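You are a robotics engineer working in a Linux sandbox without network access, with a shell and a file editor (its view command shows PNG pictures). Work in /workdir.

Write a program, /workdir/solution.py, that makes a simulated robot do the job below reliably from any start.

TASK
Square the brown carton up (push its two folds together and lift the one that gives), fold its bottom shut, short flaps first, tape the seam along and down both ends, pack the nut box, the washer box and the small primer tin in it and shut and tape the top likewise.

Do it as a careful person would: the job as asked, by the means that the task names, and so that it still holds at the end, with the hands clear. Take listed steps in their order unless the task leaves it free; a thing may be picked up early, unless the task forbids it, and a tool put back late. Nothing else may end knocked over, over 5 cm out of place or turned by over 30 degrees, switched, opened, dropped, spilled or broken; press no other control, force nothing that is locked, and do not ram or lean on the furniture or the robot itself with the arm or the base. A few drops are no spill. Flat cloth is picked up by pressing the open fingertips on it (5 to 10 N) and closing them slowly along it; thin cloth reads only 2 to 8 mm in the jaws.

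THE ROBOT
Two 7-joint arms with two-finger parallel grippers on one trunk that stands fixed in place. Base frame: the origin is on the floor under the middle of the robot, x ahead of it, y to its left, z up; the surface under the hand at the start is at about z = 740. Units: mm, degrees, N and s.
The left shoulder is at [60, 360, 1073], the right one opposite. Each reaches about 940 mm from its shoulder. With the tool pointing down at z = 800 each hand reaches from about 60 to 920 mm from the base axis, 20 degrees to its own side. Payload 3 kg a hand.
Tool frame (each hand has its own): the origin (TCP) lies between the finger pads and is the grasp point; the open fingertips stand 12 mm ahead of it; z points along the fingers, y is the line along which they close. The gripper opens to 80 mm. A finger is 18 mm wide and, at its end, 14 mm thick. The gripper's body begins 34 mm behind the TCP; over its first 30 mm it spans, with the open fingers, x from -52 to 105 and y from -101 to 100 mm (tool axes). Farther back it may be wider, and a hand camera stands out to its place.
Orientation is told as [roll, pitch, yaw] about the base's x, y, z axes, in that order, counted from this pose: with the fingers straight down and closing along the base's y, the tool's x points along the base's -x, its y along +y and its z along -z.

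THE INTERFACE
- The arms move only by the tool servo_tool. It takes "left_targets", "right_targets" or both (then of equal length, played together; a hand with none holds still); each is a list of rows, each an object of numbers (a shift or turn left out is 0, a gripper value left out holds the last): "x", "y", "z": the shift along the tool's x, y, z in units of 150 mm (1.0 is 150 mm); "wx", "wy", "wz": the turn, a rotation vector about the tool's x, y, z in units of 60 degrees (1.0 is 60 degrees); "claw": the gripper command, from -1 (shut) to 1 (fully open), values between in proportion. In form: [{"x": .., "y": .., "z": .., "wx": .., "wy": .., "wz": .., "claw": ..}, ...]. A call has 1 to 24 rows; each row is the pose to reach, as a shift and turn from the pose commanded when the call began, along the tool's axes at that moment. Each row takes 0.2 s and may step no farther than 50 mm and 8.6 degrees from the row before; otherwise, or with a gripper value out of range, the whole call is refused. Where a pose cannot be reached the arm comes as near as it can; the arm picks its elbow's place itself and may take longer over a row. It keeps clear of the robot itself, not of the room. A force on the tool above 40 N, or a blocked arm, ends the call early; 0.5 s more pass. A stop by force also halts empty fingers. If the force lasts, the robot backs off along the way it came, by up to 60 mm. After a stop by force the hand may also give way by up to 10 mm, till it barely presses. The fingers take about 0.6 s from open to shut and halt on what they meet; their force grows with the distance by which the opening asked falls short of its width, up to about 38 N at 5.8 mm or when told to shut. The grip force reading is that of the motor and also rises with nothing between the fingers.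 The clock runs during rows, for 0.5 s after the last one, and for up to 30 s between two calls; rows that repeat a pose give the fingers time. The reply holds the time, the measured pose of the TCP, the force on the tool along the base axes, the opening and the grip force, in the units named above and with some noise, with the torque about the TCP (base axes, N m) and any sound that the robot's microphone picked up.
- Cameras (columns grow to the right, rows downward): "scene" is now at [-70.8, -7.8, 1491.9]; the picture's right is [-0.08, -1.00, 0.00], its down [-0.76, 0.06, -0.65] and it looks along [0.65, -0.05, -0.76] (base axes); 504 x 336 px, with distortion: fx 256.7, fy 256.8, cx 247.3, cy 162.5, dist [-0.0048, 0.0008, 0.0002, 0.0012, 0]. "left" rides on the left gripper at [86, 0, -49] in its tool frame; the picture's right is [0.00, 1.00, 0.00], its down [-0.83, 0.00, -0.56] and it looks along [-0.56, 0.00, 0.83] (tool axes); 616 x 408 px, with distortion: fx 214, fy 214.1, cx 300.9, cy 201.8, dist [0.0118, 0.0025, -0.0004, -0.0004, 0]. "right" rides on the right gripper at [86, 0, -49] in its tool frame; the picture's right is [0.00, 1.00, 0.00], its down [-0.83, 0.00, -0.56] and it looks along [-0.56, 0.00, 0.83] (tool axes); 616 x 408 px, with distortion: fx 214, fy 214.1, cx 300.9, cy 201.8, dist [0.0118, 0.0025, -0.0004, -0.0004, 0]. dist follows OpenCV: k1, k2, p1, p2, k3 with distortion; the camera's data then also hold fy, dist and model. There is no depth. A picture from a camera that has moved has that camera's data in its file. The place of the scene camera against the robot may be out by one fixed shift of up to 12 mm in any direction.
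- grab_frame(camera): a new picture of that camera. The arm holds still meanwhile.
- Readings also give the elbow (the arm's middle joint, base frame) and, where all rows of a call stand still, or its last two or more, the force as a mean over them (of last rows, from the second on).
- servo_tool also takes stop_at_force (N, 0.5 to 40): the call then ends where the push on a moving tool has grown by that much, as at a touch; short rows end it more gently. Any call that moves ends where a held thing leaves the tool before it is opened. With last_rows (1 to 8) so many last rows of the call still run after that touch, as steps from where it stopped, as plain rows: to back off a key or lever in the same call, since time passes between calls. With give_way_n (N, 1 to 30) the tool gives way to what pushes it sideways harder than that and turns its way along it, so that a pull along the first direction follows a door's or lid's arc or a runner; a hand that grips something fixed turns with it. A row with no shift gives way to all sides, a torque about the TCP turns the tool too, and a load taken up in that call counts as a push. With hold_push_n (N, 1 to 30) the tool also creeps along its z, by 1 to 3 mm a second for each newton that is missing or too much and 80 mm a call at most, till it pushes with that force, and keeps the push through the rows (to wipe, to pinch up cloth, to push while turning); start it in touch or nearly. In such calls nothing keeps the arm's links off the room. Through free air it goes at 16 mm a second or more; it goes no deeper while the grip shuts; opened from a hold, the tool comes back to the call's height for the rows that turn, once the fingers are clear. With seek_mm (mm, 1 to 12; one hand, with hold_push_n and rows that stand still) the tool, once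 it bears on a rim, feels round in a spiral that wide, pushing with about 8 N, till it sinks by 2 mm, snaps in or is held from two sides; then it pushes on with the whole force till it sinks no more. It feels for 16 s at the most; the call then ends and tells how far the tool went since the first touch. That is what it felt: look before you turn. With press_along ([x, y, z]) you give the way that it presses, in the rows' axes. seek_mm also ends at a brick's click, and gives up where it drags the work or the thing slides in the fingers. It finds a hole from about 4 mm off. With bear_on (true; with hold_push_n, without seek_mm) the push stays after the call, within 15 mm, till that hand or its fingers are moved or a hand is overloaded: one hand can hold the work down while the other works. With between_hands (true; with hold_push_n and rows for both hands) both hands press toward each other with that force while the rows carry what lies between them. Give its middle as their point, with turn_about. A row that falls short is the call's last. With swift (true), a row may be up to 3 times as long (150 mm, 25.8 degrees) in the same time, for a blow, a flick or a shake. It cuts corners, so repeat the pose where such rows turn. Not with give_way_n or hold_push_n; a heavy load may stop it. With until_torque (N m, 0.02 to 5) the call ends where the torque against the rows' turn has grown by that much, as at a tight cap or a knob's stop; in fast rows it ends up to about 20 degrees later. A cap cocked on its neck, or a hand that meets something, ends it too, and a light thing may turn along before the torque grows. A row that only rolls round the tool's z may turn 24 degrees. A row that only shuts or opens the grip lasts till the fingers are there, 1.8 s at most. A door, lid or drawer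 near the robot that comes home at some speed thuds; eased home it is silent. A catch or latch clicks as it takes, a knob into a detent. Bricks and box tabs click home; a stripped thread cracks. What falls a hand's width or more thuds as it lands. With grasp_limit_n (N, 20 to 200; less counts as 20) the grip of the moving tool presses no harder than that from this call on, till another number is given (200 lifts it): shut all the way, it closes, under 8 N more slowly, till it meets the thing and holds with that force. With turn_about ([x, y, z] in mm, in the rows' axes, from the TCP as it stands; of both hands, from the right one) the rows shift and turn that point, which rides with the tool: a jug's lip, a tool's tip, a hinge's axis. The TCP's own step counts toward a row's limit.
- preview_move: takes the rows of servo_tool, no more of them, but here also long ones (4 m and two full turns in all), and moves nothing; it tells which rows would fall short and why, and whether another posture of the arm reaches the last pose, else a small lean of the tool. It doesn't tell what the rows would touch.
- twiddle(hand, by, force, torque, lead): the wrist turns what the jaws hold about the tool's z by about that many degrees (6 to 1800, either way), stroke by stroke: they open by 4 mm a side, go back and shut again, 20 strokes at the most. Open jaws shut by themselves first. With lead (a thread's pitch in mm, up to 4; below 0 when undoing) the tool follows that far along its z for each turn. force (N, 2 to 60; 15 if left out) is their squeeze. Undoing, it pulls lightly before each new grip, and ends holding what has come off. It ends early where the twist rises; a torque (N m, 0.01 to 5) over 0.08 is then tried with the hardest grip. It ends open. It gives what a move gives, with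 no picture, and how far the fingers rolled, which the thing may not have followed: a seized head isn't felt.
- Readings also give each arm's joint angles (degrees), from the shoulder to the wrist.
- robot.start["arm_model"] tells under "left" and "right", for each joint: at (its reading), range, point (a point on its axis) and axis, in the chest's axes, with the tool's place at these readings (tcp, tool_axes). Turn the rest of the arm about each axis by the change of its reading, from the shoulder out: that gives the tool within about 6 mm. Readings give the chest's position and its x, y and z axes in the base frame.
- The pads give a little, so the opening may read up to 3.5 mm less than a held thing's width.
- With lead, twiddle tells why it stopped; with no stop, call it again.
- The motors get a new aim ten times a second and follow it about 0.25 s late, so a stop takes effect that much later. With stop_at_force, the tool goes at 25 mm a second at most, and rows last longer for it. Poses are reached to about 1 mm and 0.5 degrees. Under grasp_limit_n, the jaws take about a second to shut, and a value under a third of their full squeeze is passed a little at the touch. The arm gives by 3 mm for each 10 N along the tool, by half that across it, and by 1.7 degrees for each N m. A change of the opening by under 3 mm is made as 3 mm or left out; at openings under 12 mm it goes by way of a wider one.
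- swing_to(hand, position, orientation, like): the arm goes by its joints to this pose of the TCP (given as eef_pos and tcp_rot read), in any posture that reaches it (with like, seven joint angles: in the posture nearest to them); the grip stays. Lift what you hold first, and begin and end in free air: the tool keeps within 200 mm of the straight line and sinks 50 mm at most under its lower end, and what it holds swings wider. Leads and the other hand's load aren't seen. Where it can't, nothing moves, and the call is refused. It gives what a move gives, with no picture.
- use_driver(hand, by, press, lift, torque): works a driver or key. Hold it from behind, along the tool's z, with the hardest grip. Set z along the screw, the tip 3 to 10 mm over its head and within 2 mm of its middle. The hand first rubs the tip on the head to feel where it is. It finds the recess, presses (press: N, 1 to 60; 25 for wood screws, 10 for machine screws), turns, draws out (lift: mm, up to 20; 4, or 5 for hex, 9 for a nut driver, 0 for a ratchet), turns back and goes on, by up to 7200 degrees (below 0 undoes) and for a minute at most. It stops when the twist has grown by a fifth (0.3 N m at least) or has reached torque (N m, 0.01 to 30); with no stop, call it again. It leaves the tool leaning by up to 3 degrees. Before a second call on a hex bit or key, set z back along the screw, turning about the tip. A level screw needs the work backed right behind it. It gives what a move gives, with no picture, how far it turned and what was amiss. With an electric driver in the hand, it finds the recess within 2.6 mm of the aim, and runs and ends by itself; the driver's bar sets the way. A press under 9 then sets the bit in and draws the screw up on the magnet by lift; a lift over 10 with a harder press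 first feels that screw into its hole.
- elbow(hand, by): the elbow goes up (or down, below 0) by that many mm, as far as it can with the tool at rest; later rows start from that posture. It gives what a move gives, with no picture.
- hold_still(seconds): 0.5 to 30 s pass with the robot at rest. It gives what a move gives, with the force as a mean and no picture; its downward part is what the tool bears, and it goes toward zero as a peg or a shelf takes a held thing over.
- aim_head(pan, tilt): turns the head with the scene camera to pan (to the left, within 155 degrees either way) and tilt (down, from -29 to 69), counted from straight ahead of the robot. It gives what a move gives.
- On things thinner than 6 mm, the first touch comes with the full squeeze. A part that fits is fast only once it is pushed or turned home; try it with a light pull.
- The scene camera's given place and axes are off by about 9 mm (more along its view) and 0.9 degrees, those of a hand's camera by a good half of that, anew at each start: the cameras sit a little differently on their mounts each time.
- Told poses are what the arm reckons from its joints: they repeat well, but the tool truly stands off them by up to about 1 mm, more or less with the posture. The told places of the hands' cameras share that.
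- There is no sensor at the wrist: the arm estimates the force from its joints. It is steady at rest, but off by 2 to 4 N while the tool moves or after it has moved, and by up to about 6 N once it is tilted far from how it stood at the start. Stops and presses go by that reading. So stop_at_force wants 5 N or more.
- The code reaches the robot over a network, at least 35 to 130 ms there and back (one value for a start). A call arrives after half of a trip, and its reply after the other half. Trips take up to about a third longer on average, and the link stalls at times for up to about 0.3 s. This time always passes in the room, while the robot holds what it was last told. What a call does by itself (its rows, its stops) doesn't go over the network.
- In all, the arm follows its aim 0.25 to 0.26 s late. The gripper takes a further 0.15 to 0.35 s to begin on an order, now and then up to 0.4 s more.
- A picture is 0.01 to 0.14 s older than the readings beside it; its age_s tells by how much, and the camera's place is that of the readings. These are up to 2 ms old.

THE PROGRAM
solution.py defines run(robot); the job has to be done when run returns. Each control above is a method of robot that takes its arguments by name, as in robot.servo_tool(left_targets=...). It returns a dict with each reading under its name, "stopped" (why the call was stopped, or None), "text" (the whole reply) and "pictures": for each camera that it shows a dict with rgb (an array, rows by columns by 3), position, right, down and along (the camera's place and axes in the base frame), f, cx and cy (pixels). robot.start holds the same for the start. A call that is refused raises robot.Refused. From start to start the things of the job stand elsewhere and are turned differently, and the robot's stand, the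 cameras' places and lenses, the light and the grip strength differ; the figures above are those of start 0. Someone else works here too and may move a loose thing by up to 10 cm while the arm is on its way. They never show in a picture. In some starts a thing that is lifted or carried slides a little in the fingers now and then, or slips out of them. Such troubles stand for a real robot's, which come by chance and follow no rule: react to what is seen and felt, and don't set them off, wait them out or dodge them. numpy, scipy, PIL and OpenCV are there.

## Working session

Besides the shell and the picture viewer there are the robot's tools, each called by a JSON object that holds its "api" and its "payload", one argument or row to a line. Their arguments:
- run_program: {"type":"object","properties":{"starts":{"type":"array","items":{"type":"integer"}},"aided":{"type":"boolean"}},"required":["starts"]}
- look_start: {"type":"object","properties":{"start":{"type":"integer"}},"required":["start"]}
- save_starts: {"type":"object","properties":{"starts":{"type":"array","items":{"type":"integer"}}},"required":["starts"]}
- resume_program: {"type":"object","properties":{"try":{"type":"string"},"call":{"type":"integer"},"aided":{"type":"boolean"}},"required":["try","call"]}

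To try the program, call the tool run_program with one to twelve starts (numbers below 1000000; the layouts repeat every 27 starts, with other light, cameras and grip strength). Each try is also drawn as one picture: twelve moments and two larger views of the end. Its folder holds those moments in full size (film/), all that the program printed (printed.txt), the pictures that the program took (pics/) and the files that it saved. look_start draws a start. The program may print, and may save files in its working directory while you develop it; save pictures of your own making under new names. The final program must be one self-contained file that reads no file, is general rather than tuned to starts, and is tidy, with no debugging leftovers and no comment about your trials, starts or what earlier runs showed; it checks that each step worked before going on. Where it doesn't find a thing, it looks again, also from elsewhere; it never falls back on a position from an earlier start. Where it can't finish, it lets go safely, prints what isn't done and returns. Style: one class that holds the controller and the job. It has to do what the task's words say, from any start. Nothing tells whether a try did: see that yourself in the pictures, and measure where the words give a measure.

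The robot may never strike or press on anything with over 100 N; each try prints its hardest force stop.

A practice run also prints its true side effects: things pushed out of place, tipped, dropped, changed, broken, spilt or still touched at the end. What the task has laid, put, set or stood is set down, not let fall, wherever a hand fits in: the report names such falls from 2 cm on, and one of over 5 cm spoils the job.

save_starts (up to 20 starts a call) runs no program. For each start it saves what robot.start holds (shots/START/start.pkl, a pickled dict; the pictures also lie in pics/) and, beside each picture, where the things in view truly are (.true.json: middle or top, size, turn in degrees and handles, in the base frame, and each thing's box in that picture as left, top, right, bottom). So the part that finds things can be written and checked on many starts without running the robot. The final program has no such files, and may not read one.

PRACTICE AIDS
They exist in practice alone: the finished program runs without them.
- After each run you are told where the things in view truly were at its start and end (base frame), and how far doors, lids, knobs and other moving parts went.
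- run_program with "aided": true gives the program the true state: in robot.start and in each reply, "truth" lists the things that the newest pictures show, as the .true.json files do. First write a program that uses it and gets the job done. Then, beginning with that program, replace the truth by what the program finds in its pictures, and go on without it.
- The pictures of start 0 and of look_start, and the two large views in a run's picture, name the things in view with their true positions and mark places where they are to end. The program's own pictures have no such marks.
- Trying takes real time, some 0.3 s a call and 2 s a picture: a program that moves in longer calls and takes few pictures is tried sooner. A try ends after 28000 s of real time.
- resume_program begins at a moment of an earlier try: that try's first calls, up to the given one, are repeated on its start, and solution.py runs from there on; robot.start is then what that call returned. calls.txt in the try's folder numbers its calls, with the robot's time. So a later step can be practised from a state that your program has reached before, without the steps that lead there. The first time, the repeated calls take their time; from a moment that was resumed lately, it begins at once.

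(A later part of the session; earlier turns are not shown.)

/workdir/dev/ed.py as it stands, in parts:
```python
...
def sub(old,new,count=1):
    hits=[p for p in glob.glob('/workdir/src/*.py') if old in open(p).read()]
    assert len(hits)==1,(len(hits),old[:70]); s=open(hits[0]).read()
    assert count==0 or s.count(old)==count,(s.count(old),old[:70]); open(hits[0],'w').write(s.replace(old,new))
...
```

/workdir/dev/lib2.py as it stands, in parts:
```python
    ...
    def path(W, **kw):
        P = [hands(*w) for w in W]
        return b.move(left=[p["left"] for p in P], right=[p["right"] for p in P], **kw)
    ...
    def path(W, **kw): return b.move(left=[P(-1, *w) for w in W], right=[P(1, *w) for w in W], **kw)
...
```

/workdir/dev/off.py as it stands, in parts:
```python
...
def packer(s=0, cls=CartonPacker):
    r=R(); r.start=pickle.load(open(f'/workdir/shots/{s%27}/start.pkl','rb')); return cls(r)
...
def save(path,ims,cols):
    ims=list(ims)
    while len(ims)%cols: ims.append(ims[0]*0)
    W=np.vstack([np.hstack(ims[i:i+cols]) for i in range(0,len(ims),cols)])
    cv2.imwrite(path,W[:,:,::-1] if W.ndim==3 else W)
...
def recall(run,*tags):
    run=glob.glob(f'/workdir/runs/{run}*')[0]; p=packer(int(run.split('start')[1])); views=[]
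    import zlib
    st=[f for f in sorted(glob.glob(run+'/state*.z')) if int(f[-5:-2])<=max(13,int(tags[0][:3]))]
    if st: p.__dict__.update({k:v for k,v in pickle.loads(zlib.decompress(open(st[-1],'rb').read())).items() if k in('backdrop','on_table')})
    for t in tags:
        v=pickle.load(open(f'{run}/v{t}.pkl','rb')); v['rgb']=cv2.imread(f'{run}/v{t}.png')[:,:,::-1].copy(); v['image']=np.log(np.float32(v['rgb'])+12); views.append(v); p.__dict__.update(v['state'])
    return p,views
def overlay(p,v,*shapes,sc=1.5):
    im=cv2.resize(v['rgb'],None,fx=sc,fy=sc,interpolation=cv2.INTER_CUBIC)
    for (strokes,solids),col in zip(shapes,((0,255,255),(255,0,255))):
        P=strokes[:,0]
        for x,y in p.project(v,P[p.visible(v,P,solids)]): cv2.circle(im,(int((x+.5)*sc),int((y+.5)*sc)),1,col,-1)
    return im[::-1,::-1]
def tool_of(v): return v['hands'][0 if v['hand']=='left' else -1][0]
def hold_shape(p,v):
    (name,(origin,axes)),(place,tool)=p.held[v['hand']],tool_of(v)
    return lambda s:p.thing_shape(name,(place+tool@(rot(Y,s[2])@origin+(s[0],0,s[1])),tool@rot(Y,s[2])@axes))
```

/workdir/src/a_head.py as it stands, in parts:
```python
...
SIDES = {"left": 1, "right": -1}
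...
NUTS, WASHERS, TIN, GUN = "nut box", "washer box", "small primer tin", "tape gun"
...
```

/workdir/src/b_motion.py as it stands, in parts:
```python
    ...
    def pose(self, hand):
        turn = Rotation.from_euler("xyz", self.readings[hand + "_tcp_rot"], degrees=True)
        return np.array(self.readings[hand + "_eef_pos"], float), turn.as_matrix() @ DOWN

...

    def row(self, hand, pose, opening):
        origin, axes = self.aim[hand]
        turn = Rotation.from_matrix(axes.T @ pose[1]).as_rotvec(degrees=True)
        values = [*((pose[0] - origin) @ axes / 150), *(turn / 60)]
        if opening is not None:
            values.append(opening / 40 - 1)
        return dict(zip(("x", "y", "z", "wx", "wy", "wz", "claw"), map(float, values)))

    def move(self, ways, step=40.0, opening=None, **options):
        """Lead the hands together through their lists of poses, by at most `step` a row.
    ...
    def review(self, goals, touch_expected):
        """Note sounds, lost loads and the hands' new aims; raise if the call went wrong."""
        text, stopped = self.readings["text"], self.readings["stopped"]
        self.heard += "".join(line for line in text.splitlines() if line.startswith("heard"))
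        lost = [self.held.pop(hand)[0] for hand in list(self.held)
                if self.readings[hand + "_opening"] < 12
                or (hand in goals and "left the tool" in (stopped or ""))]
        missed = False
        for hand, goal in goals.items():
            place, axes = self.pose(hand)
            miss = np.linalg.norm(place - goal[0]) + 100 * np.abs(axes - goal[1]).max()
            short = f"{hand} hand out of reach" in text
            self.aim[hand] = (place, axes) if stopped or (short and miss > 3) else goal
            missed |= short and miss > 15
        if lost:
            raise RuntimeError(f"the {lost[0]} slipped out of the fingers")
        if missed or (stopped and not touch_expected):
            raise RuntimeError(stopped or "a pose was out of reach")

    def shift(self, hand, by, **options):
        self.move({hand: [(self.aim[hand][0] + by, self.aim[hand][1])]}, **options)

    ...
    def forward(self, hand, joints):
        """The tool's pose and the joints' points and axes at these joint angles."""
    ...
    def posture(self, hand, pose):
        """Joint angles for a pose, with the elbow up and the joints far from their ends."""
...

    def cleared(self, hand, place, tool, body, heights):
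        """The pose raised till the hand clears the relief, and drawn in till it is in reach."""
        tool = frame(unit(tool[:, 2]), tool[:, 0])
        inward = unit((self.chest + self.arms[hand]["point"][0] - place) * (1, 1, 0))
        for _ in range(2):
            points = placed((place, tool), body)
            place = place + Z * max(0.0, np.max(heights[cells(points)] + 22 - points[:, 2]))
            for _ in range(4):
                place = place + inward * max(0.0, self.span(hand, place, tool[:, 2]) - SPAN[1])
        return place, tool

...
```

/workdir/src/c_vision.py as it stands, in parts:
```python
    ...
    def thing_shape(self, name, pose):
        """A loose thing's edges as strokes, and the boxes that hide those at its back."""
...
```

```bash
cd /workdir && tail -n 50 src/d_job.py; cat dev/harness.py; cat dev/build.sh dev/lg.sh dev/exp.sh; ls runs | tail -20
```

```text
                ("stand the carton bottom up", self.stand_bottom_up),
                *shutting("bottom"),
                ("turn the carton upright", self.turn_upright),
                ("turn the carton toward the goods", self.turn_for_packing),
                *[(f"pack the {name}", self.pack, name) for name in GOODS],
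                *shutting("top")]

    def recover(self):
        """After a mishap: let go safely, draw the hands back and see afresh how things lie."""
        for hand in sorted(SIDES, key=lambda hand: hand not in self.held):
            self.aim[hand] = self.pose(hand)
            if hand not in self.held:
                self.grip(hand, min(80, self.readings[hand + "_opening"] + 25))
                self.shift(hand, 25 * Z - 40 * self.aim[hand][1][:, 2], step=15)
            elif self.held[hand][0] == GUN:
                self.shift(hand, 30 * Z, step=8)
                self.put_down(hand, self.gun_home)
            else:
                self.put_down(hand, self.free_place(hand))
        for name in self.sizes.keys() - self.things.keys() - self.packed:
            if name != GUN and self.stance == "upright" and self.lies_inside(name):
                self.packed.add(name)
            else:
                self.locate(name, "right" if name == GUN else "left")
        self.inspect()

    def attempt(self, purpose, step, *arguments):
        """Try a step up to four times, and tell whether it worked."""
        for count in range(4):
            try:
                if count and step != self.survey:
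                    self.recover()
                step(*arguments)
                return True
            except (RuntimeError, self.robot.Refused) as trouble:
                print(f"Trying to {purpose}: {trouble}.")
        return False

    def work(self):
        steps = self.steps()
        while steps and self.attempt(*steps[0]):
            steps.pop(0)
        self.attempt("clear the hands", self.recover) if steps else None
        self.attempt("clear the hands", self.park, *SIDES)
        print("Not done: " + "; ".join(step[0] for step in steps) if steps else "All done.")



def run(robot):
    CartonPacker(robot).work()


# ---------------------------------------------------------------- development harness
import pickle, sys, time, traceback, copy, os
np.set_printoptions(precision=1, suppress=True, linewidth=250)
STATE = ("arms", "chest", "aim", "mounts", "table_colour", "backdrop", "table_edge", "on_table", "things", "sizes", "held", "packed", "stance", "carton", "gun_home")
def caller(skip=("move", "follow", "shift", "approach", "look_from", "roll", "servo_tool", "look", "<listcomp>", "<genexpr>", "fit", "best_of")):
    f, names = sys._getframe(1), []
    while f and len(names) < 2:
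        if f.f_code.co_name not in skip and f.f_code.co_name not in names + ["attempt", "work", "run"] and f.f_globals is globals(): names.append(f.f_code.co_name)
        f = f.f_back
    return "<".join(names)
class Spy:
    def __init__(s, robot): s.robot, s.start, s.Refused, s.n, s.log = robot, dict(robot.start), robot.Refused, 0, open("log.txt", "w", buffering=1)
    def __getattr__(s, name):
        def call(**kw): s.n += 1; return getattr(s.robot, name)(**kw)
        return call
    def servo_tool(s, **kw):
        s.n += 1; r = s.robot.servo_tool(**kw)
        extra = [l[:150] for l in r["text"].split("\n") if l.strip() and not l.startswith(("time_s", "left_", "right_", "chest", "head", "stops so")) and "joints allow" not in l]
        print(f"{s.n} {r['time_s']:.0f}s {caller()}", *[f"{h[0].upper()}{np.round(r[h + '_eef_pos']).astype(int)} F{np.array(r[h + '_contact_force'])} o{r[h + '_opening']:.0f} g{r[h + '_grip_force']:.0f} q{np.round(r[h + '_joint angles']).astype(int)}" for h in SIDES if h + "_targets" in kw], "!!" if [e for e in extra if not e.strip().startswith("heard: rip")] else "", *extra, file=s.log)
        return r
class Trial(CartonPacker):
    def __init__(s, robot):
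        spy, state = Spy(robot), None
        if "arm_model" not in spy.start or spy.start["time_s"] > 1:
            state = pickle.loads(__import__("zlib").decompress(__import__("base64").b64decode(RESUME)))
            if "left_eef_pos" not in spy.start: spy.start.update(state["readings"])
            spy.start["arm_model"] = state["arms"]; spy.n = state["n"]
        super().__init__(spy); s.truth, s.seen, s.first, s.fits = {}, {}, 0, []
        if state: s.__dict__.update({k: v for k, v in state.items() if k not in ("readings", "n")}); s.views = [s.look(h) for h in SIDES]
    def say(s, *a): print(f"{s.robot.n} ##", *a, file=s.robot.log)
    def look(s, hand):
        real = s.robot.grab_frame(camera=hand); s.robot.grab_frame = lambda camera: real
        view = super().look(hand); del s.robot.grab_frame
        if s.seen.get("at") != s.readings["time_s"]: s.seen = {"at": s.readings["time_s"]}
        for t in real.get("truth") or []:
            name = t["name"].replace("red ", ""); old = s.truth.get(name); s.truth[name] = s.seen[name] = t
            if name in s.things and np.linalg.norm(s.things[name][0][:2] - t["centre"][:2]) > 6 and old and old["centre"] != t["centre"]: s.say("MOVED", name, old["centre"], t["centre"], t["yaw"], t["tilt"])
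        tag = f"v{s.robot.n:03d}{hand[0]}"; cv2.imwrite(tag + ".png", view["rgb"][:, :, ::-1])
        pickle.dump({k: v for k, v in view.items() if k not in ("rgb", "image")} | dict(truth=real.get("truth"), by=caller(), state={k: getattr(s, k) for k in STATE if k not in ("backdrop", "on_table", "arms")}), open(tag + ".pkl", "wb"))
        return view
    def fit(s, *a): r = super().fit(*a); s.fits.append(r); return r
    def find(s, *a): r = super().find(*a); s.match = r[0]; return r
    def measure(s, name, views):
        ok = super().measure(name, views); t = s.seen.get(name) or (s.truth.get(name) if len(views) > 4 else None); e, p = s.fits[-1]
        s.say("measure", name, ok, f"m{s.match:.2f} e{e.mean():.2f}", p, *(["err", (p - [*t["centre"][:2], t["yaw"] * (name != TIN)] + 90) % 180 - 90, "tilt", t["tilt"]] if t else [])); return ok
    def measure_carton(s, views):
        s.fits = []; before = s.carton.copy(); t0 = time.time(); ok = super().measure_carton(views); e = [f[0] for f in s.fits if f[1] is s.carton]
        s.say("carton", ok, f"e{s.fits[0][0].mean():.2f}", f"e{e[0].mean():.2f} n{len(e[0])}" if e else "", s.carton, "drift", (s.carton - before)[:3], "err", s.carton - true_carton(s.truth if len(views) > 4 else s.seen, s.stance, s.carton), f"{time.time() - t0:.0f}s"); return ok
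    def confirm_carton(s, *a):
        try: super().confirm_carton(*a)
        finally: e, p = s.fits[-1]; s.say(f"confirm e{e.mean():.2f} n{len(e)}", (p - s.carton)[:3], "err", (p - true_carton(s.seen, s.stance, s.carton))[:4])
    def check_hold(s, hand):
        try: super().check_hold(hand)
        finally: e, p = s.fits[-1]; s.say(f"hold {s.held[hand][0]} e{e.mean():.2f} n{len(e)}", p)
    def share(s, colour, *a): r = super().share(colour, *a); s.say("share", colour, round(r, 3)); return r
    def tape_contrasts(s): c = super().tape_contrasts(); s.say('tape', len(c), np.round(100 * np.array(c)).astype(int)); return c
    def press_roller(s, *a): r = super().press_roller(*a); s.say('extra', r); return r
    def steps(s): return super().steps()[s.first:]
    def attempt(s, purpose, *a):
        s.say("STEP", s.first, purpose, time.strftime("%T"))
        state = {k: v for k, v in s.__dict__.items() if k not in ("robot", "views", "fits", "readings", "seen")} | dict(n=s.robot.n, readings={k: v for k, v in s.readings.items() if k != "pictures"})
        open(f"state{s.robot.n:03d}.z", "wb").write(__import__("zlib").compress(pickle.dumps(state))); s.first += 1
        if s.first > LAST_STEP: raise KeyboardInterrupt
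        return super().attempt(purpose, *a)
    def recover(s):
        s.say("RECOVER")
        if STRICT:
            for h in SIDES: s.look(h)
            raise KeyboardInterrupt
        super().recover()
def true_carton(T, stance, near):
    out = np.full(8, np.nan); W = {k.split()[2] if k != "brown carton" else "front": v for k, v in T.items() if k == "brown carton" or k.endswith(" wall")}
    if "front" in W and "back" in W:
        f, b = np.array(W["front"]["centre"]), np.array(W["back"]["centre"]); yaw = near[2] + (W["front"]["yaw"] - near[2] + 90) % 180 - 90
        A = rot(Z, yaw); v = (b - f) @ A
        out[:4] = (*f[:2], yaw, 180 - W["back"]["now"]) if stance == "lying" else (*(f + b)[:2] / 2, yaw, np.degrees(np.arctan2(v[1], v[0])) % 180)
    if stance != "lying":
        for k, t in T.items():
            if k.endswith("bottom flap" if stance == "bottom up" else "top flap"):
                v = (np.array(t["pivot"]) - [*near[:2], 0]) @ rot(Z, near[2]); out[4 + int(round(np.arctan2(v[1], v[0]) / (np.pi / 2)) + 1) % 4] = t["now"]
    return out
def run(robot):
    try: Trial(robot).work()
    except KeyboardInterrupt: pass
    except Exception: print(traceback.format_exc()[-900:])
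#!/bin/bash
# build.sh STRICT LAST_STEP [state file]: solution.py = src + harness
cd /workdir; cat src/*.py dev/harness.py > solution.py
echo "STRICT, LAST_STEP = ${1:-0}, ${2:-99}" >> solution.py
[ -n "$3" ] && echo "RESUME = '$(base64 -w0 $3)'" >> solution.py
python3 -c "import solution" && date +%T
#!/bin/bash
# lg.sh run [from to]: notes and oddities, or all calls in a range
cd /workdir; for R in $(ls -d runs/$1*); do echo == $R
if [ -n "$2" ]; then awk -v a=$2 -v b=$3 '$1>=a && $1<=b' $R/log.txt; else grep '##\|!!' $R/log.txt | grep -v 'STEP' | sed 's/ q\[[^]]*\]//g'; fi | sed 's/\[ */[/g; s/\. *\]/]/g; s/  */ /g; s/ nan//g; s/\. / /g; s/True //; s/## //' | cut -c1-${W:-250}; done
#!/bin/bash
# exp.sh RUN TAG file.py : solution = src + harness + experiment, state as at view TAG (resume at that call)
cd /workdir; python3 - $1 $2 <<'P'
import sys,glob,pickle,zlib
run=glob.glob(f'/workdir/runs/{sys.argv[1]}*')[0]; n=int(sys.argv[2][:3])
f=[f for f in sorted(glob.glob(run+'/state*.z')) if int(f[-5:-2])<=n][-1]
s=pickle.loads(zlib.decompress(open(f,'rb').read())); s.update(pickle.load(open(f'{run}/v{sys.argv[2]}.pkl','rb'))['state']); s['n']=n
open('/tmp/state.z','wb').write(zlib.compress(pickle.dumps(s)))
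P
dev/build.sh ${STRICT:-1} 99 /tmp/state.z; cat $3 >> solution.py; cat >> solution.py <<'P'
def run(robot):
    try: experiment(Trial(robot))
    except KeyboardInterrupt: pass
    except Exception: print(traceback.format_exc()[-900:])
P
python3 -c "import solution"
054_start19
054_start26
054_start6
055_start22
056_start12
057_start12
058_start12
059_start12
060_start12
061_start12
062_start12
063_start103
063_start12
063_start7
064_start12
065_start12
066_start12
067_start12
068_start12
069_start12
```

```bash
cd /workdir && W=330 dev/lg.sh 069 256 275; ls runs/069_start12 runs/069_start12/film | head -80
```

```text
== runs/069_start12
256 carton e0.27 e0.27 n487 [588 -165.6 5 90 46.9 87.1 34.6 86.2] drift [1.2 1.7 1.5] err [1 -0.1 0 -0.3 0.4 -0 -0.4 -0.7] 1s
256 STEP 19 tape the top 09:41:13
257 577s travel<tape_seam L[497 -166 953] F[-0.8 -0.4 0.4] o80 g0 q[34 30 20 97 -21 52 70] R[616 -629 959] F[0.4 -0.1 -1.4] o79 g0 q[-147 -42 111 108 44 63 -53] 
258 measure tape gun m1.00 e0.40 [675.2 -628.6 -7.2] err [0.2 0.4 -0.2] tilt 0
259 583s tape_seam L[497 -174 897] F[-1 -0.2 4.3] o80 g0 q[36 36 18 97 -24 47 72] 
260 584s tape_seam L[497 -175 884] F[1 -2.2 7.6] o56 g0 q[36 37 18 97 -24 46 72] 
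261 585s hold_down<tape_seam L[498 -175 858] F[-1.5 -2.6 11.5] o55 g0 q[36 40 18 97 -27 44 74] 
262 589s travel<pick R[642 -643 838] F[0.5 -0.2 -2.2] o79 g0 q[-154 -60 118 100 61 60 -52] 
263 measure tape gun m0.85 e0.37 [676.4 -629.2 -7.3] err [1.4 -0.2 -0.3] tilt 0
264 594s pick<tape_seam R[644 -644 799] F[-0.2 -0.7 -1.5] o44 g0 q[-157 -63 121 99 64 58 -53] 
265 596s pick<tape_seam R[644 -644 768] F[0.8 0.1 -1.1] o44 g0 q[-158 -66 124 98 66 56 -54] 
266 597s grip<pick R[643 -644 769] F[1.3 -0.1 -0.9] o22 g24 q[-158 -66 124 98 66 56 -54] 
267 599s pick<tape_seam R[643 -643 798] F[-0.8 -1 -5.5] o22 g24 q[-156 -63 121 99 64 58 -53] 
268 603s travel<run_gun R[681 -507 869] F[-1.4 -4.1 -5.3] o22 g24 q[-146 -43 124 117 103 56 -74] 
269 608s travel<run_gun R[728 -336 1004] F[-2 -2.4 -5.7] o22 g24 q[-149 -42 126 109 113 101 -27] 
270 612s travel<run_gun R[776 -166 1055] F[-3.8 -0.4 -6.9] o22 g24 q[-151 -56 132 79 122 115 57] 
271 614s travel<run_gun R[780 -149 1054] F[-1.8 -1 -7.1] o22 g24 q[-151 -59 131 74 123 115 67] 
272 hold tape gun e0.44 n70 [-1.1 -0 -0.4 0.3]
273 616s run_gun<tape_seam R[780 -152 978] F[-2.1 -0.2 -7.9] o22 g24 q[-153 -65 133 72 124 115 63] !! the right forearm leant on something, up to 25 N stopped in row 7 (left hand): the force on the tool passed its limit at 47 N (the readings are from after the stop) (hand on the other arm); the comma
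273 RECOVER
runs/069_start12:
calls.txt
film
film.png
log.txt
pics
printed.txt
solution.py
state104.z
state149.z
state160.z
state169.z
state185.z
state202.z
state219.z
state228.z
state237.z
state256.z
v103l.pkl
v103l.png
v104r.pkl
v104r.png
v106r.pkl
v106r.png
v111r.pkl
v111r.png
v119r.pkl
v119r.png
v145r.pkl
v145r.png
v148l.pkl
v148l.png
v149r.pkl
v149r.png
v159l.pkl
v159l.png
v160r.pkl
v160r.png
v168l.pkl
v168l.png
v169r.pkl
v169r.png
v172l.pkl
v172l.png
v179l.pkl
v179l.png
v185l.pkl
v185l.png
v189l.pkl
v189l.png
v196l.pkl
v196l.png
v202l.pkl
v202l.png
v205l.pkl
v205l.png
v213l.pkl
v213l.png
v219l.pkl
v219l.png
v227l.pkl
v227l.png
v228r.pkl
v228r.png
v236l.pkl
v236l.png
v237r.pkl
v237r.png
v255l.pkl
v255l.png
v256r.pkl
v256r.png
v258r.pkl
v258r.png
v263r.pkl
v263r.png
v272r.pkl
v272r.png
v274l.pkl
v274l.png
```

```bash
cd /workdir && grep -o '^[0-9]* [0-9]*s [a-z_<]*\|R\[[^]]*\] F[^q]*q\[[^]]*\]' runs/069_start12/log.txt | sed 's/F\[[^]]*\]//; s/  */ /g' | awk '/^[0-9]/{h=$0; next} {print h, $0}' | awk 'NR%2==0' | cut -c1-140; ls runs/069_start12/film
```

```text
110 246s travel<pick R[ 641 -642 838] o80 g0 q[-24 35 -2 105 2 40 -20]
113 252s pick<tape_seam R[ 642 -642 768] o45 g0 q[-24 43 -1 103 2 34 -20]
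115 256s pick<tape_seam R[ 642 -642 798] o22 g24 q[-24 40 -2 104 2 37 -20]
117 265s travel<run_gun R[ 749 -300 1102] o22 g24 q[-21 30 15 85 54 81 52]
120 270s run_gun<tape_seam R[ 791 -158 1041] o22 g25 q[-14 57 24 64 68 89 67]
122 276s run_gun<tape_seam R[ 747 -164 1114] o22 g24 q[-20 42 26 80 72 89 65]
124 279s run_gun<tape_seam R[ 722 -166 1111] o22 g24 q[-21 37 26 88 73 89 62]
129 294s run_gun<tape_seam R[ 467 -203 1095] o22 g24 q[-33 -3 24 141 78 102 3]
131 300s run_gun<tape_seam R[ 314 -225 996] o22 g24 q[-38 -9 21 165 69 102 -51]
133 304s run_gun<tape_seam R[ 314 -224 945] o22 g24 q[-37 4 22 163 67 94 -60]
135 307s run_gun<tape_seam R[ 357 -218 1021] o22 g24 q[-35 -8 21 159 72 103 -16]
138 316s travel<put_down R[ 490 -496 976] o22 g24 q[-44 13 15 119 27 88 -9]
140 321s travel<put_down R[ 642 -642 854] o22 g24 q[-33 33 8 105 -6 42 -15]
142 324s lower<put_down R[ 643 -642 769] o22 g24 q[-32 43 6 103 -7 34 -14]
144 327s put_down<tape_seam R[ 643 -642 838] o45 g0 q[-32 35 7 105 -6 40 -15]
147 337s travel<seam_taped R[ 775 -304 1028] o80 g0 q[ -18 54 40 49 -19 98 -134]
151 345s turn_upright R[ 620 -299 861] o70 g0 q[ -56 58 49 107 33 68 -132]
153 352s turn_upright R[ 638 -286 909] o70 g0 q[-44 47 36 106 56 80 -18]
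155 356s turn_upright R[ 622 -300 814] o70 g0 q[-33 50 23 103 50 76 35]
157 364s travel<inspect R[ 611 -348 1054] o80 g0 q[-41 9 35 113 25 72 -65]
161 373s travel<turn_carton R[ 621 -272 969] o60 g0 q[ -36 15 46 121 -14 50 -170]
163 376s grip<turn_carton R[ 621 -272 914] o4 g24 q[ -33 21 42 122 -21 44 -166]
165 382s grip<turn_carton R[ 481 -194 914] o50 g0 q[-24 -1 46 146 2 34 -84]
167 385s travel<inspect R[ 565 -333 1079] o80 g0 q[ -28 -7 24 126 26 65 -106]
186 420s travel<park R[ 520 -500 1070] o80 g0 q[-42 -12 24 131 6 60 -66]
220 492s travel<fold_short_flaps R[ 604 -366 996] o0 g18 q[-34 5 33 125 -2 51 -21]
222 496s fold_short_flaps R[ 626 -307 923] o0 g18 q[-28 18 34 122 -15 44 2]
224 502s fold_short_flaps R[ 610 -240 834] o0 g18 q[-38 38 44 121 11 39 -22]
226 509s travel<inspect R[ 566 -333 1078] o80 g0 q[ -62 -12 56 125 32 68 -111]
230 515s turn_carton<turn_for_taping R[ 482 -192 915] o60 g0 q[ -66 -17 90 144 27 39 -102]
232 520s turn_carton<turn_for_taping R[ 591 -254 915] o4 g24 q[-115 -20 126 128 25 43 -190]
234 523s turn_carton<turn_for_taping R[ 592 -254 969] o50 g0 q[-109 -13 119 126 16 49 -185]
241 540s travel<fold_long_flaps R[ 586 -193 1004] o80 g0 q[-104 -14 112 122 46 62 39]
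243 543s fold_long_flaps R[ 587 -165 912] o80 g0 q[-108 -28 120 124 65 57 57]
246 552s fold_long_flaps R[ 609 -278 923] o60 g0 q[-134 -32 124 118 74 83 38]
249 560s fold_long_flaps R[ 608 -279 977] o60 g0 q[-130 -26 119 118 69 84 43]
254 572s travel<inspect R[ 587 -327 1065] o79 g0 q[-116 6 115 123 17 60 -100]
262 589s travel<pick R[ 642 -643 838] o79 g0 q[-154 -60 118 100 61 60 -52]
265 596s pick<tape_seam R[ 644 -644 768] o44 g0 q[-158 -66 124 98 66 56 -54]
267 599s pick<tape_seam R[ 643 -643 798] o22 g24 q[-156 -63 121 99 64 58 -53]
269 608s travel<run_gun R[ 728 -336 1004] o22 g24 q[-149 -42 126 109 113 101 -27]
271 614s travel<run_gun R[ 780 -149 1054] o22 g24 q[-151 -59 131 74 123 115 67]
00_231s.png
01_260s.png
02_275s.png
03_306s.png
04_344s.png
05_364s.png
06_408s.png
07_430s.png
08_481s.png
09_536s.png
10_565s.png
11_616s.png
```

View /workdir/runs/069_start12/film.png

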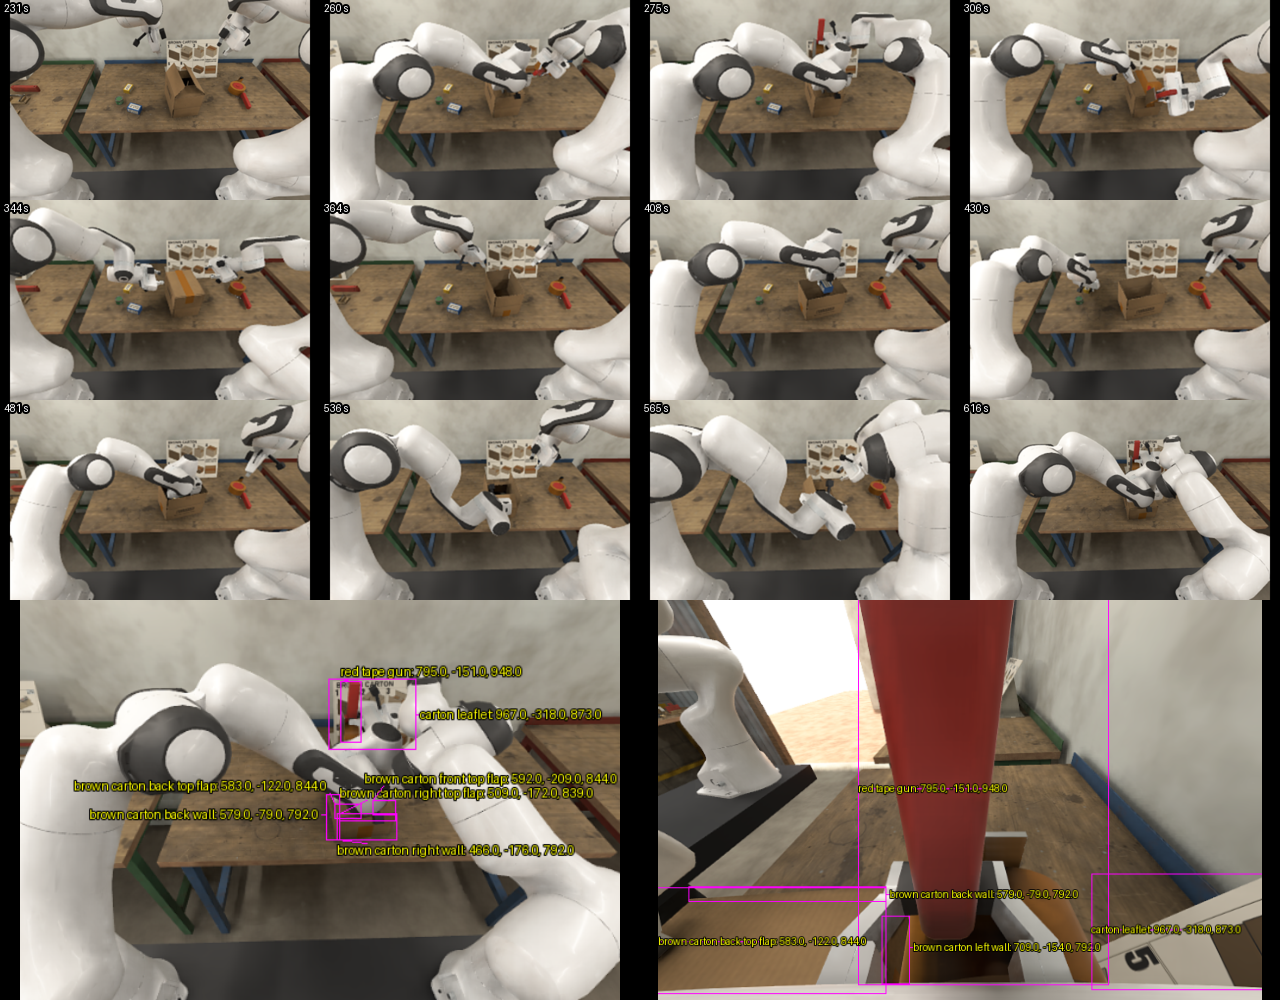

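```bash
cd /workdir && cat dev/off.py dev/ed.py; cat dev/mock.py; cat dev/mockall.sh
```

```text
"""offline helpers: build the class from src and feed it recorded views"""
import pickle, sys, glob, time, json, numpy as np, cv2
sys.path.insert(0,'/workdir/dev')
code=''.join(open(f).read() for f in sorted(glob.glob('/workdir/src/*.py')))
open('/tmp/built.py','w').write(code); sys.path.insert(0,'/tmp')
from built import *
np.set_printoptions(precision=2,suppress=True,linewidth=200)
class R: pass
def packer(s=0, cls=CartonPacker):
    r=R(); r.start=pickle.load(open(f'/workdir/shots/{s%27}/start.pkl','rb')); return cls(r)
def revive(p,v):
    p.readings=v['readings']; p.robot.grab_frame=lambda camera:{'pictures':{camera:v}}
    return CartonPacker.look(p,v['hand'])
def survey(path):
    s=int(path.split('start')[1].split('/')[0]); p=packer(s)
    views=[revive(p,v) for v in pickle.load(open(path,'rb'))]
    T={t['name'].replace('red ',''):t for v in views for t in v['truth']}
    return s,p,views,T
def rgb(im): return np.uint8(np.clip(np.exp(im)-12,0,255))
def save(path,ims,cols):
    ims=list(ims)
    while len(ims)%cols: ims.append(ims[0]*0)
    W=np.vstack([np.hstack(ims[i:i+cols]) for i in range(0,len(ims),cols)])
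    cv2.imwrite(path,W[:,:,::-1] if W.ndim==3 else W)
def tpose(t): return np.r_[t['centre'][:2],740.], rot(Z,t['yaw'])
def flat(T):
    if 'brown carton' not in T:
        w=T['brown carton back wall']; n=-np.array(w['axis']); u=np.array([n[1],-n[0],0])
        T['brown carton']=dict(centre=(np.array(w['pivot'])-290*u).tolist(),yaw=np.degrees(np.arctan2(u[1],u[0])))
    c=np.array(T['brown carton']['centre']); w=np.array(T['brown carton back wall']['pivot'])-c
    return np.array([c[0],c[1],np.degrees(np.arctan2(w[1],w[0])),2,0,0,0,0])
def recall(run,*tags):
    run=glob.glob(f'/workdir/runs/{run}*')[0]; p=packer(int(run.split('start')[1])); views=[]
    import zlib
    st=[f for f in sorted(glob.glob(run+'/state*.z')) if int(f[-5:-2])<=max(13,int(tags[0][:3]))]
    if st: p.__dict__.update({k:v for k,v in pickle.loads(zlib.decompress(open(st[-1],'rb').read())).items() if k in('backdrop','on_table')})
    for t in tags:
        v=pickle.load(open(f'{run}/v{t}.pkl','rb')); v['rgb']=cv2.imread(f'{run}/v{t}.png')[:,:,::-1].copy(); v['image']=np.log(np.float32(v['rgb'])+12); views.append(v); p.__dict__.update(v['state'])
    return p,views
def overlay(p,v,*shapes,sc=1.5):
    im=cv2.resize(v['rgb'],None,fx=sc,fy=sc,interpolation=cv2.INTER_CUBIC)
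    for (strokes,solids),col in zip(shapes,((0,255,255),(255,0,255))):
        P=strokes[:,0]
        for x,y in p.project(v,P[p.visible(v,P,solids)]): cv2.circle(im,(int((x+.5)*sc),int((y+.5)*sc)),1,col,-1)
    return im[::-1,::-1]
def tool_of(v): return v['hands'][0 if v['hand']=='left' else -1][0]
def hold_shape(p,v):
    (name,(origin,axes)),(place,tool)=p.held[v['hand']],tool_of(v)
    return lambda s:p.thing_shape(name,(place+tool@(rot(Y,s[2])@origin+(s[0],0,s[1])),tool@rot(Y,s[2])@axes))
"""tiny edit helper for the src files"""
import glob
def sub(old,new,count=1):
    hits=[p for p in glob.glob('/workdir/src/*.py') if old in open(p).read()]
    assert len(hits)==1,(len(hits),old[:70]); s=open(hits[0]).read()
    assert count==0 or s.count(old)==count,(s.count(old),old[:70]); open(hits[0],'w').write(s.replace(old,new))
def method(name,new):
    import re
    for p in glob.glob('/workdir/src/*.py'):
        s=open(p).read(); m=re.search(r'^(    @staticmethod\n)?    def %s\(.*?(?=^    def |^    @|^    # ---|^\n\ndef |^\ndef |\Z)'%name,s,re.S|re.M)
        if m: open(p,'w').write(s[:m.start()]+(new.rstrip('\n')+'\n\n' if new else '')+s[m.end():]); return
    raise KeyError(name)
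"""kinematic mock: runs the job's motions on the true layouts and reports reach and clearance"""
import sys; sys.path.insert(0,'/workdir/dev')
from off import *
from lay import layout
import vis, inspect as insp
def table_edge(s):
    c=vis.load(f'/workdir/shots/{s}/pics/000_scene'); im=np.log(np.float32(vis.rectify(c,(0,0,740),X,Y,(300,700),(-500,200),0.5))+12)
    g=np.median(im[...,0]-im[...,2],0); return 300+2*(np.argmax(g[6:]-g[:-6])+3)
class Sim:
    def __init__(s,p): s.p=p; s.start=p.robot.start; s.cmd=dict(p.aim); s.r=dict(s.start); s.time=0; s.notes={}; s.q={h:np.array(s.r[h+'_joint angles']) for h in SIDES}
    def note(s,kind,v):
        f=[x for x in insp.stack(0) if x.function not in ('note','servo_tool','move','follow','shift','approach','look_from','roll')]
        k=kind+'@'+f[0].function+(':'+f[1].function if f[0].function in('travel','lower') else '')
        s.notes[k]=max(s.notes.get(k,0),round(v))
    def track(s,h,pose):
        p=s.p; q=s.q[h]; low,high=np.transpose(p.arms[h]['range'])
        for k in range(5):
            place,tool,points,axes=p.forward(h,q)
            miss=np.r_[(pose[0]-place)/300,cv2.Rodrigues(pose[1]@tool.T)[0].ravel()]
            J=np.vstack([np.cross(axes,place-points).T/300,axes.T]); used=(2*q-low-high)/(high-low)
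            W=np.diag(1/(1+30*used**20)); Ji=W@J.T@np.linalg.inv(J@W@J.T+1e-4*np.eye(6)); e=-0.04*used**7*(k<2)
            d=Ji@(miss-J@e)+e; q=np.clip(q+np.degrees(d/max(1,4*abs(d).max())),low,high)
        s.q[h]=q; place,tool=p.forward(h,q)[:2]; return np.linalg.norm(place-pose[0])+100*abs(tool-pose[1]).max()
    def servo_tool(s,**kw):
        p=s.p; n=max(len(kw.get(h+'_targets',())) for h in SIDES); base=dict(s.cmd); assert 1<=n<=24
        H=p.relief(0,'carton'); plates=p.carton_shape(p.carton)[1] if p.carton is not None else []
        fn=[x.function for x in insp.stack(0)]
        if 'pick' in fn or 'put_down' in fn: H=p.backdrop
        for i in range(n):
            body={}
            for h in SIDES:
                if h+'_targets' in kw:
                    r=kw[h+'_targets'][i]; o,A=base[h]
                    new=o+A@[r['x'],r['y'],r['z']]*150, A@rot(np.array([r['wx'],r['wy'],r['wz']]),60)
                    assert np.linalg.norm(new[0]-s.cmd[h][0])<=50 and np.degrees(Rotation.from_matrix(s.cmd[h][1].T@new[1]).magnitude())<=8.6
                    s.cmd[h]=new; e=s.track(h,new)
                    if e>4: s.note('reach-'+h[0],e)
                    if e>30: s.q[h]=p.posture(h,new)
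                    if 'claw' in r:
                        assert -1<=r['claw']<=1; s.r[h+'_opening']=40*(r['claw']+1)
                        if r['claw']==-1: s.r[h+'_opening']=(22 if h=='right' and p.stance!='lying' else 50) if 'pick' in fn else 3
                body[h]=placed(s.cmd[h],box_points(p.hand_boxes(s.r[h+'_opening']),22))
                if h in p.held: body[h]=np.vstack([body[h],placed(s.cmd[h],placed(p.held[h][1],box_points(p.bulk(p.held[h][0]),22)))])
                if h+'_targets' in kw:
                    d=np.max(H[cells(body[h])]-body[h][:,2])
                    if d>2: s.note('hit-'+h[0],d)
                    if 'travel' in fn:
                        for (o,A),(lo,hi) in plates:
                            l=(body[h]-o)@A
                            k=np.all((l>np.array(lo)-4)&(l<np.array(hi)+4),1).sum()
                            if k: s.note('carton-'+h[0],k)
            from scipy.spatial import cKDTree
            d=cKDTree(body['left']).query(body['right'],distance_upper_bound=30)[0].min()
            if d<20: s.note('hands',20-d)
        s.time+=0.2*n+0.6
        for h in SIDES:
            s.r[h+'_eef_pos']=s.cmd[h][0]; s.r[h+'_tcp_rot']=Rotation.from_matrix(s.cmd[h][1]@DOWN).as_euler('xyz',degrees=True); s.r[h+'_joint angles']=s.q[h]
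        return dict(s.r,text='heard: rip snap',stopped=None)
class Mock(CartonPacker):
    def survey(s):
        for stops in SURVEY: s.travel({hand:(np.array([560,y,TABLE+280]),frame(-Z,rot(Z,heading)@X)) for hand,(y,heading) in zip(SIDES,stops)},80)
        T={k.replace('red ',''):v for k,v in layout(s.n).items()}; T.update(EXTRA.get(str(s.n),{}))
        s.carton=np.r_[T['brown carton']['centre'][:2],T['brown carton']['yaw'],2,0,0,0,0.]
        for n in SIZES: s.things[n]=tpose(T[n])
        s.table_edge=table_edge(s.n); s.on_table=((MAP_GRID[:,0]>s.table_edge)&(MAP_GRID[:,1]<380)).reshape(MAP_SHAPE)
        o,A=standing(*T['foot']); b,a,_=((MAP_GRID-o)@A).T
        s.backdrop=np.float32(TABLE+np.clip(2*b+8,0,270)*(abs(a)<215)).reshape(MAP_SHAPE); s.trail=[]
    def look(s,h): return None
    def measure(s,*a): return True
    def measure_carton(s,v):
        c=s.carton[:3].round().astype(int).tolist()
        if not s.trail or s.trail[-1]!=c: s.trail.append(c)
        return True
    def put_down(s,hand,pose):
        if s.held[hand][0]!=GUN: s.trail.append((hand[0],s.held[hand][0][:3],pose[0][:2].round().astype(int).tolist()))
        super().put_down(hand,pose)
    def confirm_carton(s,*a): pass
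    def check_hold(s,h): pass
    def seam_taped(s): return s.carton[FRONT]>80
    def lies_inside(s,n): return True
EXTRA=json.load(open('/workdir/dev/extra.json'))
if __name__=='__main__':
    import warnings; warnings.simplefilter('ignore')
    for n in map(int,sys.argv[1:]):
        p=packer(n,Mock); p.n=n; p.robot=Sim(p); err=''
        try:
            for what,step,*a in p.steps(): step(*a)
        except RuntimeError as e: err=f'FAILED {what}: {e}'
        print(n,f'edge{p.table_edge} t{p.robot.time:.0f}',str(p.trail).replace(' ',''),err,*[f'{k}={v}' for k,v in p.robot.notes.items()],flush=True)
cd /workdir; export OMP_NUM_THREADS=1 OPENBLAS_NUM_THREADS=1; (python3 dev/mock.py $(seq 0 13) > /tmp/m1 2>&1 & python3 dev/mock.py $(seq 14 26) > /tmp/m2 2>&1; wait); cat /tmp/m1 /tmp/m2 | sed 's/hands@fold_short_flaps=1[12]//; s/hands@fold_long_flaps=\(1[0-4]\|[0-9]\b\)//; s/hands@\(travel:\)\?run_gun=[0-5]\b//g; s/  */ /g'
```

```bash
cd /workdir && cat > /tmp/t.py <<'E'
import sys; sys.path.insert(0,'/workdir/dev')
from off import *
p=packer(12)
print(p.arms['right']['range'], p.arms['left']['range'])
for h,q in (('right',[-116,6,115,123,17,60,-100]),('right',[-62,-12,56,125,32,68,-111]),('right',[-41,9,35,113,25,72,-65])):
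    q=np.array(q,float); P,T=p.forward(h,q)[:2]; g=p.posture(h,(P,T))
    dev=[p.forward(h,q+k*(g-q))[0]-P for k in np.linspace(0,1,11)]
    print(q,g,max(np.linalg.norm(d) for d in dev), dev[5])
E
python3 /tmp/t.py
grep 'inspect' runs/069_start12/log.txt runs/059_start12/log.txt | sed 's/F\[[^]]*\]//g; s/  */ /g' | cut -d: -f2- | cut -c1-200
cat > /tmp/e.py <<'E'
def experiment(s):
    def show(r,h): print(r['time_s'], r[h+'_eef_pos'], r[h+'_tcp_rot'], r[h+'_joint angles'], r[h+'_elbow'], [l[:200] for l in r['text'].split('\n') if not l.startswith(('left_','right_','time','chest','head'))], list(r.get('pictures',{})))
    s.move({h:[s.aim[h]] for h in SIDES}); show(s.readings,'right'); show(s.readings,'left')
    s.readings=s.robot.elbow(hand='left',by=100); show(s.readings,'left')
    s.readings=s.robot.elbow(hand='right',by=100); show(s.readings,'right')
    for h in SIDES:
        q=s.posture(h,s.aim[h]); print(q)
        s.readings=s.robot.swing_to(hand=h,position=s.readings[h+'_eef_pos'],orientation=s.readings[h+'_tcp_rot'],like=list(map(float,q))); show(s.readings,h)
    s.move({h:[s.aim[h]]*5 for h in SIDES}); show(s.readings,'right'); show(s.readings,'left')
E
dev/exp.sh 069 256r /tmp/e.py
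```

```text
[[-164.0, 164.0], [-99.0, 99.0], [-164.0, 164.0], [6.0, 174.0], [-164.0, 164.0], [-33.0, 179.0], [-209.0, 119.0]] [[-164.0, 164.0], [-99.0, 99.0], [-164.0, 164.0], [6.0, 174.0], [-164.0, 164.0], [-33.0, 179.0], [-209.0, 119.0]]
[-116.    6.  115.  123.   17.   60. -100.] [  -3.43   -2.39    0.92  122.6    23.03   61.73 -104.36] 32.472240725619116 [ -1.33   0.03 -32.45]
[ -62.  -12.   56.  125.   32.   68. -111.] [  -1.32   -6.65   -1.61  125.91   21.8    63.7  -103.48] 15.298728523700245 [-1.01  0.33 15.26]
[-41.   9.  35. 113.  25.  72. -65.] [-10.68   7.55   3.14 112.61  29.37  73.86 -68.07] 3.44954012198058 [-0.25  0.04 -3.44]
157 364s travel<inspect L[ 598 -27 1053] o79 g0 q[ -9 21 42 105 26 50 -36] R[ 611 -348 1054] o80 g0 q[-41 9 35 113 25 72 -65] 
158 367s travel<inspect L[ 605 -27 1079] o79 g0 q[ -7 20 44 101 4 53 -59] R[ 604 -348 1079] o80 g0 q[ -40 0 36 118 22 65 -104] 
167 385s travel<inspect L[ 565 -12 1079] o79 g0 q[ -9 11 44 111 12 50 -63] R[ 565 -333 1079] o80 g0 q[ -28 -7 24 126 26 65 -106] 
226 509s travel<inspect L[ 565 -11 1079] o80 g0 q[-17 13 53 111 8 50 -61] R[ 566 -333 1078] o80 g0 q[ -62 -12 56 125 32 68 -111] 
235 527s travel<inspect L[ 583 -6 1079] o80 g0 q[-14 15 49 108 7 51 -61] R[ 584 -327 1079] o80 g0 q[-113 10 113 123 12 61 -95] 
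253 570s travel<inspect L[ 541 -36 1046] o80 g0 q[ 1 22 46 99 -22 71 -63] R[ 593 -314 1042] o79 g0 q[-112 3 111 127 30 55 -65] 
254 572s travel<inspect L[ 587 -6 1066] o80 g0 q[-14 16 49 108 6 50 -61] R[ 587 -327 1065] o79 g0 q[-116 6 115 123 17 60 -100] 
81 186s travel<inspect L[ 595 -29 1164] o80 q[ 1 14 35 94 10 64 -59] R[ 595 -350 1164] o80 q[ -11 -4 5 111 21 76 -101] 
99 230s travel<inspect L[ 568 -49 1137] o79 q[ 8 18 35 90 -8 72 -62] R[ 603 -342 1134] o80 q[-17 -1 10 112 25 75 -74] 
100 231s travel<inspect L[ 598 -29 1150] o79 q[ 1 14 35 95 10 62 -60] R[ 598 -350 1150] o80 q[ -16 -3 10 112 21 75 -102] 
09:49:46
```

{"api": "resume_program", "payload": {
  "try": "069_start12",
  "call": 256,
  "aided": true
}}

```text
start 12: the program ran to its end; ended at 583 s after 8 calls; force stops 0; side effects: none; picture: runs/070_start12/film.png
truly, at the start (base frame, mm): nut box middle [540.0, 126.0, 759.0], turned -112.0 degrees; brown carton inside top [651.0, -181.0, 828.0], turned -137.0 degrees; washer box middle [722.0, 37.0, 756.0], turned -117.0 degrees; small primer tin middle [614.0, 237.0, 760.0], turned 70.0 degrees; brown carton back bottom flap middle [493.0, -260.0, 752.0], turned to 0.0 degrees (shut 90.0, open 0.0); brown carton back wall middle [557.0, -329.0, 752.0], turned to 178.0 degrees (shut 90.0, open 0.0); brown carton right bottom flap middle [470.0, -287.0, 745.0], turned to -0.0 degrees (shut 90.0, open 0.0); brown carton front bottom flap middle [617.0, -145.0, 742.0], turned to 0.0 degrees (shut 90.0, open 0.0); brown carton back top flap middle [621.0, -398.0, 752.0], turned to 0.0 degrees (shut 90.0, open 0.0); brown carton left bottom flap middle [646.0, -124.0, 749.0], turned to 0.0 degrees (shut 90.0, open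 0.0); brown carton left wall middle [707.0, -190.0, 749.0], turned to 2.0 degrees (shut 90.0, open 0.0); brown carton front top flap middle [745.0, -282.0, 742.0], turned to 0.0 degrees (shut 90.0, open 0.0); brown carton left top flap middle [768.0, -256.0, 749.0], turned to 0.0 degrees (shut 90.0, open 0.0)
truly, at the end (base frame, mm): brown carton middle [595.0, -252.0, 792.0], turned -175.0 degrees; small primer tin middle [591.0, -193.0, 802.0], turned 75.0 degrees; brown carton back top flap middle [582.0, -103.0, 878.0], turned to 35.0 degrees (shut 90.0, open 0.0); brown carton front top flap middle [592.0, -220.0, 873.0], turned to 46.5 degrees (shut 90.0, open 0.0); brown carton left top flap middle [666.0, -158.0, 841.0], turned to 87.1 degrees (shut 90.0, open 0.0); brown carton back wall middle [579.0, -79.0, 792.0], turned to 90.2 degrees (shut 90.0, open 0.0); brown carton right top flap middle [509.0, -172.0, 841.0], turned to 86.9 degrees (shut 90.0, open 0.0); brown carton left wall middle [709.0, -154.0, 792.0], turned to 89.8 degrees (shut 90.0, open 0.0); brown carton right wall middle [466.0, -176.0, 792.0], turned to 89.8 degrees (shut 90.0, open 0.0); brown carton left bottom flap middle [666.0, -158.0, 745.0], turned to 89.8 degrees (shut 90.0, open 0.0); red tape gun middle [675.0, -629.0, 769.0], turned -7.0 degrees; carton leaflet middle [967.0, -318.0, 873.0], turned -87.0 degrees
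truly, parts that move: brown carton back bottom flap turns from 90 (shut) to 0 (open) degrees: 0 at the start, 0 to 90.3 on the way, 90 at the end; brown carton back wall turns from 90 (shut) to 0 (open) degrees: 178 at the start, 90.1 to 178 on the way, 90.2 at the end; brown carton right bottom flap turns from 90 (shut) to 0 (open) degrees: -0 at the start, -0 to 90 on the way, 89.8 at the end; brown carton front bottom flap turns from 90 (shut) to 0 (open) degrees: 0 at the start, 0 to 90.3 on the way, 90 at the end; brown carton back top flap turns from 90 (shut) to 0 (open) degrees: 0 at the start, 0 to 69.4 on the way, 35 at the end; brown carton left bottom flap turns from 90 (shut) to 0 (open) degrees: 0 at the start, 0 to 90 on the way, 89.8 at the end; brown carton left wall turns from 90 (shut) to 0 (open) degrees: 2 at the start, 2 to 89.9 on the way, 89.8 at the end; brown carton front top flap turns from 90 (shut) to 0 (open) degrees: 0 at the start, -0.2 to 90.3 on the way, 46.5 at the end
573.2 [586.8, -327.1, 1064.9] [0.1, -20.1, 89.9] [-115.7, 5.8, 114.6, 123.4, 17.1, 60.5, -99.5] [128.9, -390.9, 1390.9] ["left joints allow a turn about the tool's z of: [180.0, -180.0]", "right joints allow a turn about the tool's z of: [220.0, -160.0]"] []
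573.2 [586.4, -6.4, 1065.7] [-0.2, -19.8, -90.0] [-13.6, 16.6, 48.6, 108.3, 5.7, 50.0, -60.8] [213.0, 333.1, 1360.0] ["left joints allow a turn about the tool's z of: [180.0, -180.0]", "right joints allow a turn about the tool's z of: [220.0, -160.0]"] []
574.6 [586.3, -6.8, 1065.2] [-0.3, -19.8, -90.1] [6.0, 12.8, 27.0, 108.0, 14.4, 51.0, -66.3] [196.9, 307.8, 1365.2] ['left hand out of reach, approached as far as the arm can: row 1'] []
575.5 [586.9, -327.0, 1065.0] [0.1, -20.1, 89.9] [-115.6, 5.8, 114.6, 123.4, 17.1, 60.5, -99.5] [129.0, -390.2, 1391.0] ['right hand out of reach, approached as far as the arm can: row 1'] []
[ 28.6  11.4   2.8 108.   21.1  51.8 -70.5]
576.9 [586.5, -6.5, 1065.4] [-0.2, -19.9, -90.1] [26.9, 11.6, 4.6, 107.8, 20.5, 52.2, -70.2] [185.0, 289.2, 1366.0] [] []
[  -3.3   -2.4    1.   123.2   22.8   62.1 -103.6]
581.0 [587.4, -326.5, 1065.3] [0.1, -20.1, 90.0] [-9.2, -2.2, 6.8, 122.9, 23.1, 62.3, -103.8] [130.0, -362.1, 1392.0] [] []
582.5 [587.3, -326.6, 1065.1] [0.1, -20.1, 90.0] [-9.2, -2.2, 6.8, 122.9, 23.1, 62.3, -103.8] [130.0, -362.1, 1392.0] ["left joints allow a turn about the tool's z of: [140.0, -190.0]", "right joints allow a turn about the tool's z of: [220.0, -100.0]"] []
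582.5 [586.8, -6.2, 1065.1] [-0.2, -19.8, -90.1] [26.8, 11.6, 4.7, 107.8, 20.5, 52.1, -70.2] [186.0, 289.1, 1365.9] ["left joints allow a turn about the tool's z of: [140.0, -190.0]", "right joints allow a turn about the tool's z of: [220.0, -100.0]"] []
```

```bash
cd /workdir && python3 - <<'E'
import sys; sys.path.insert(0,'dev')
from ed import *
sub('''        for hand, goal in goals.items():
            now = np.array(self.readings[hand + "_joint angles"], float)
''','''        for hand, goal in goals.items():
            if abs(self.joints(hand)[2]) > 70 and hand not in self.held:
                self.unwind(hand)
            now = self.joints(hand)
''')
sub('''    def row(self, hand, pose, opening):''','''    def joints(self, hand):
        return np.array(self.readings[hand + "_joint angles"], float)

    def row(self, hand, pose, opening):''')
sub('''    def cleared(self, hand, place, tool, body, heights):''','''    def unwind(self, hand):
        """Swing back a shoulder that has turned round, as it may under an upright upper arm."""
        self.shift(hand, 50 * Z)
        self.readings = self.robot.swing_to(
            hand=hand, position=self.readings[hand + "_eef_pos"],
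            orientation=self.readings[hand + "_tcp_rot"],
            like=self.posture(hand, self.aim[hand]).tolist())
        self.aim[hand] = self.pose(hand)

    def cleared(self, hand, place, tool, body, heights):''')
E
dev/build.sh 1 99 runs/069_start12/state256.z
cat > /tmp/t.py <<'E'
import sys; sys.path.insert(0,'/workdir/dev')
from off import *
p,(v,)=recall('069','213l')
print([ (t['name'],t['centre'],t['tilt']) for t in v['truth'] if 'tin' in t['name']], tool_of(v), p.held)
sh=hold_shape(p,v)
p2,(w,)=recall('069','205l')
save('/tmp/o.png',[overlay(p,v,sh([0,0,0]),sh([-5.8,4,0]),sc=2.5)[:600,400:1150],overlay(p2,w,p2.thing_shape(TIN,p2.things[TIN]),sc=2.5)[200:800,400:1150]],2)
E
python3 /tmp/t.py
```

```text
09:58:35
[('small primer tin', [545.0, -177.0, 961.0], 1)] (array([ 545.2, -176.4,  976.4]), array([[ 0.97,  0.25,  0.  ],
       [ 0.25, -0.97,  0.  ],
       [ 0.01, -0.  , -1.  ]])) {'left': ('small primer tin', (array([ 0. ,  0. , 35.5]), array([[ 0.,  1.,  0.],
       [ 1., -0.,  0.],
       [ 0.,  0., -1.]])))}
```

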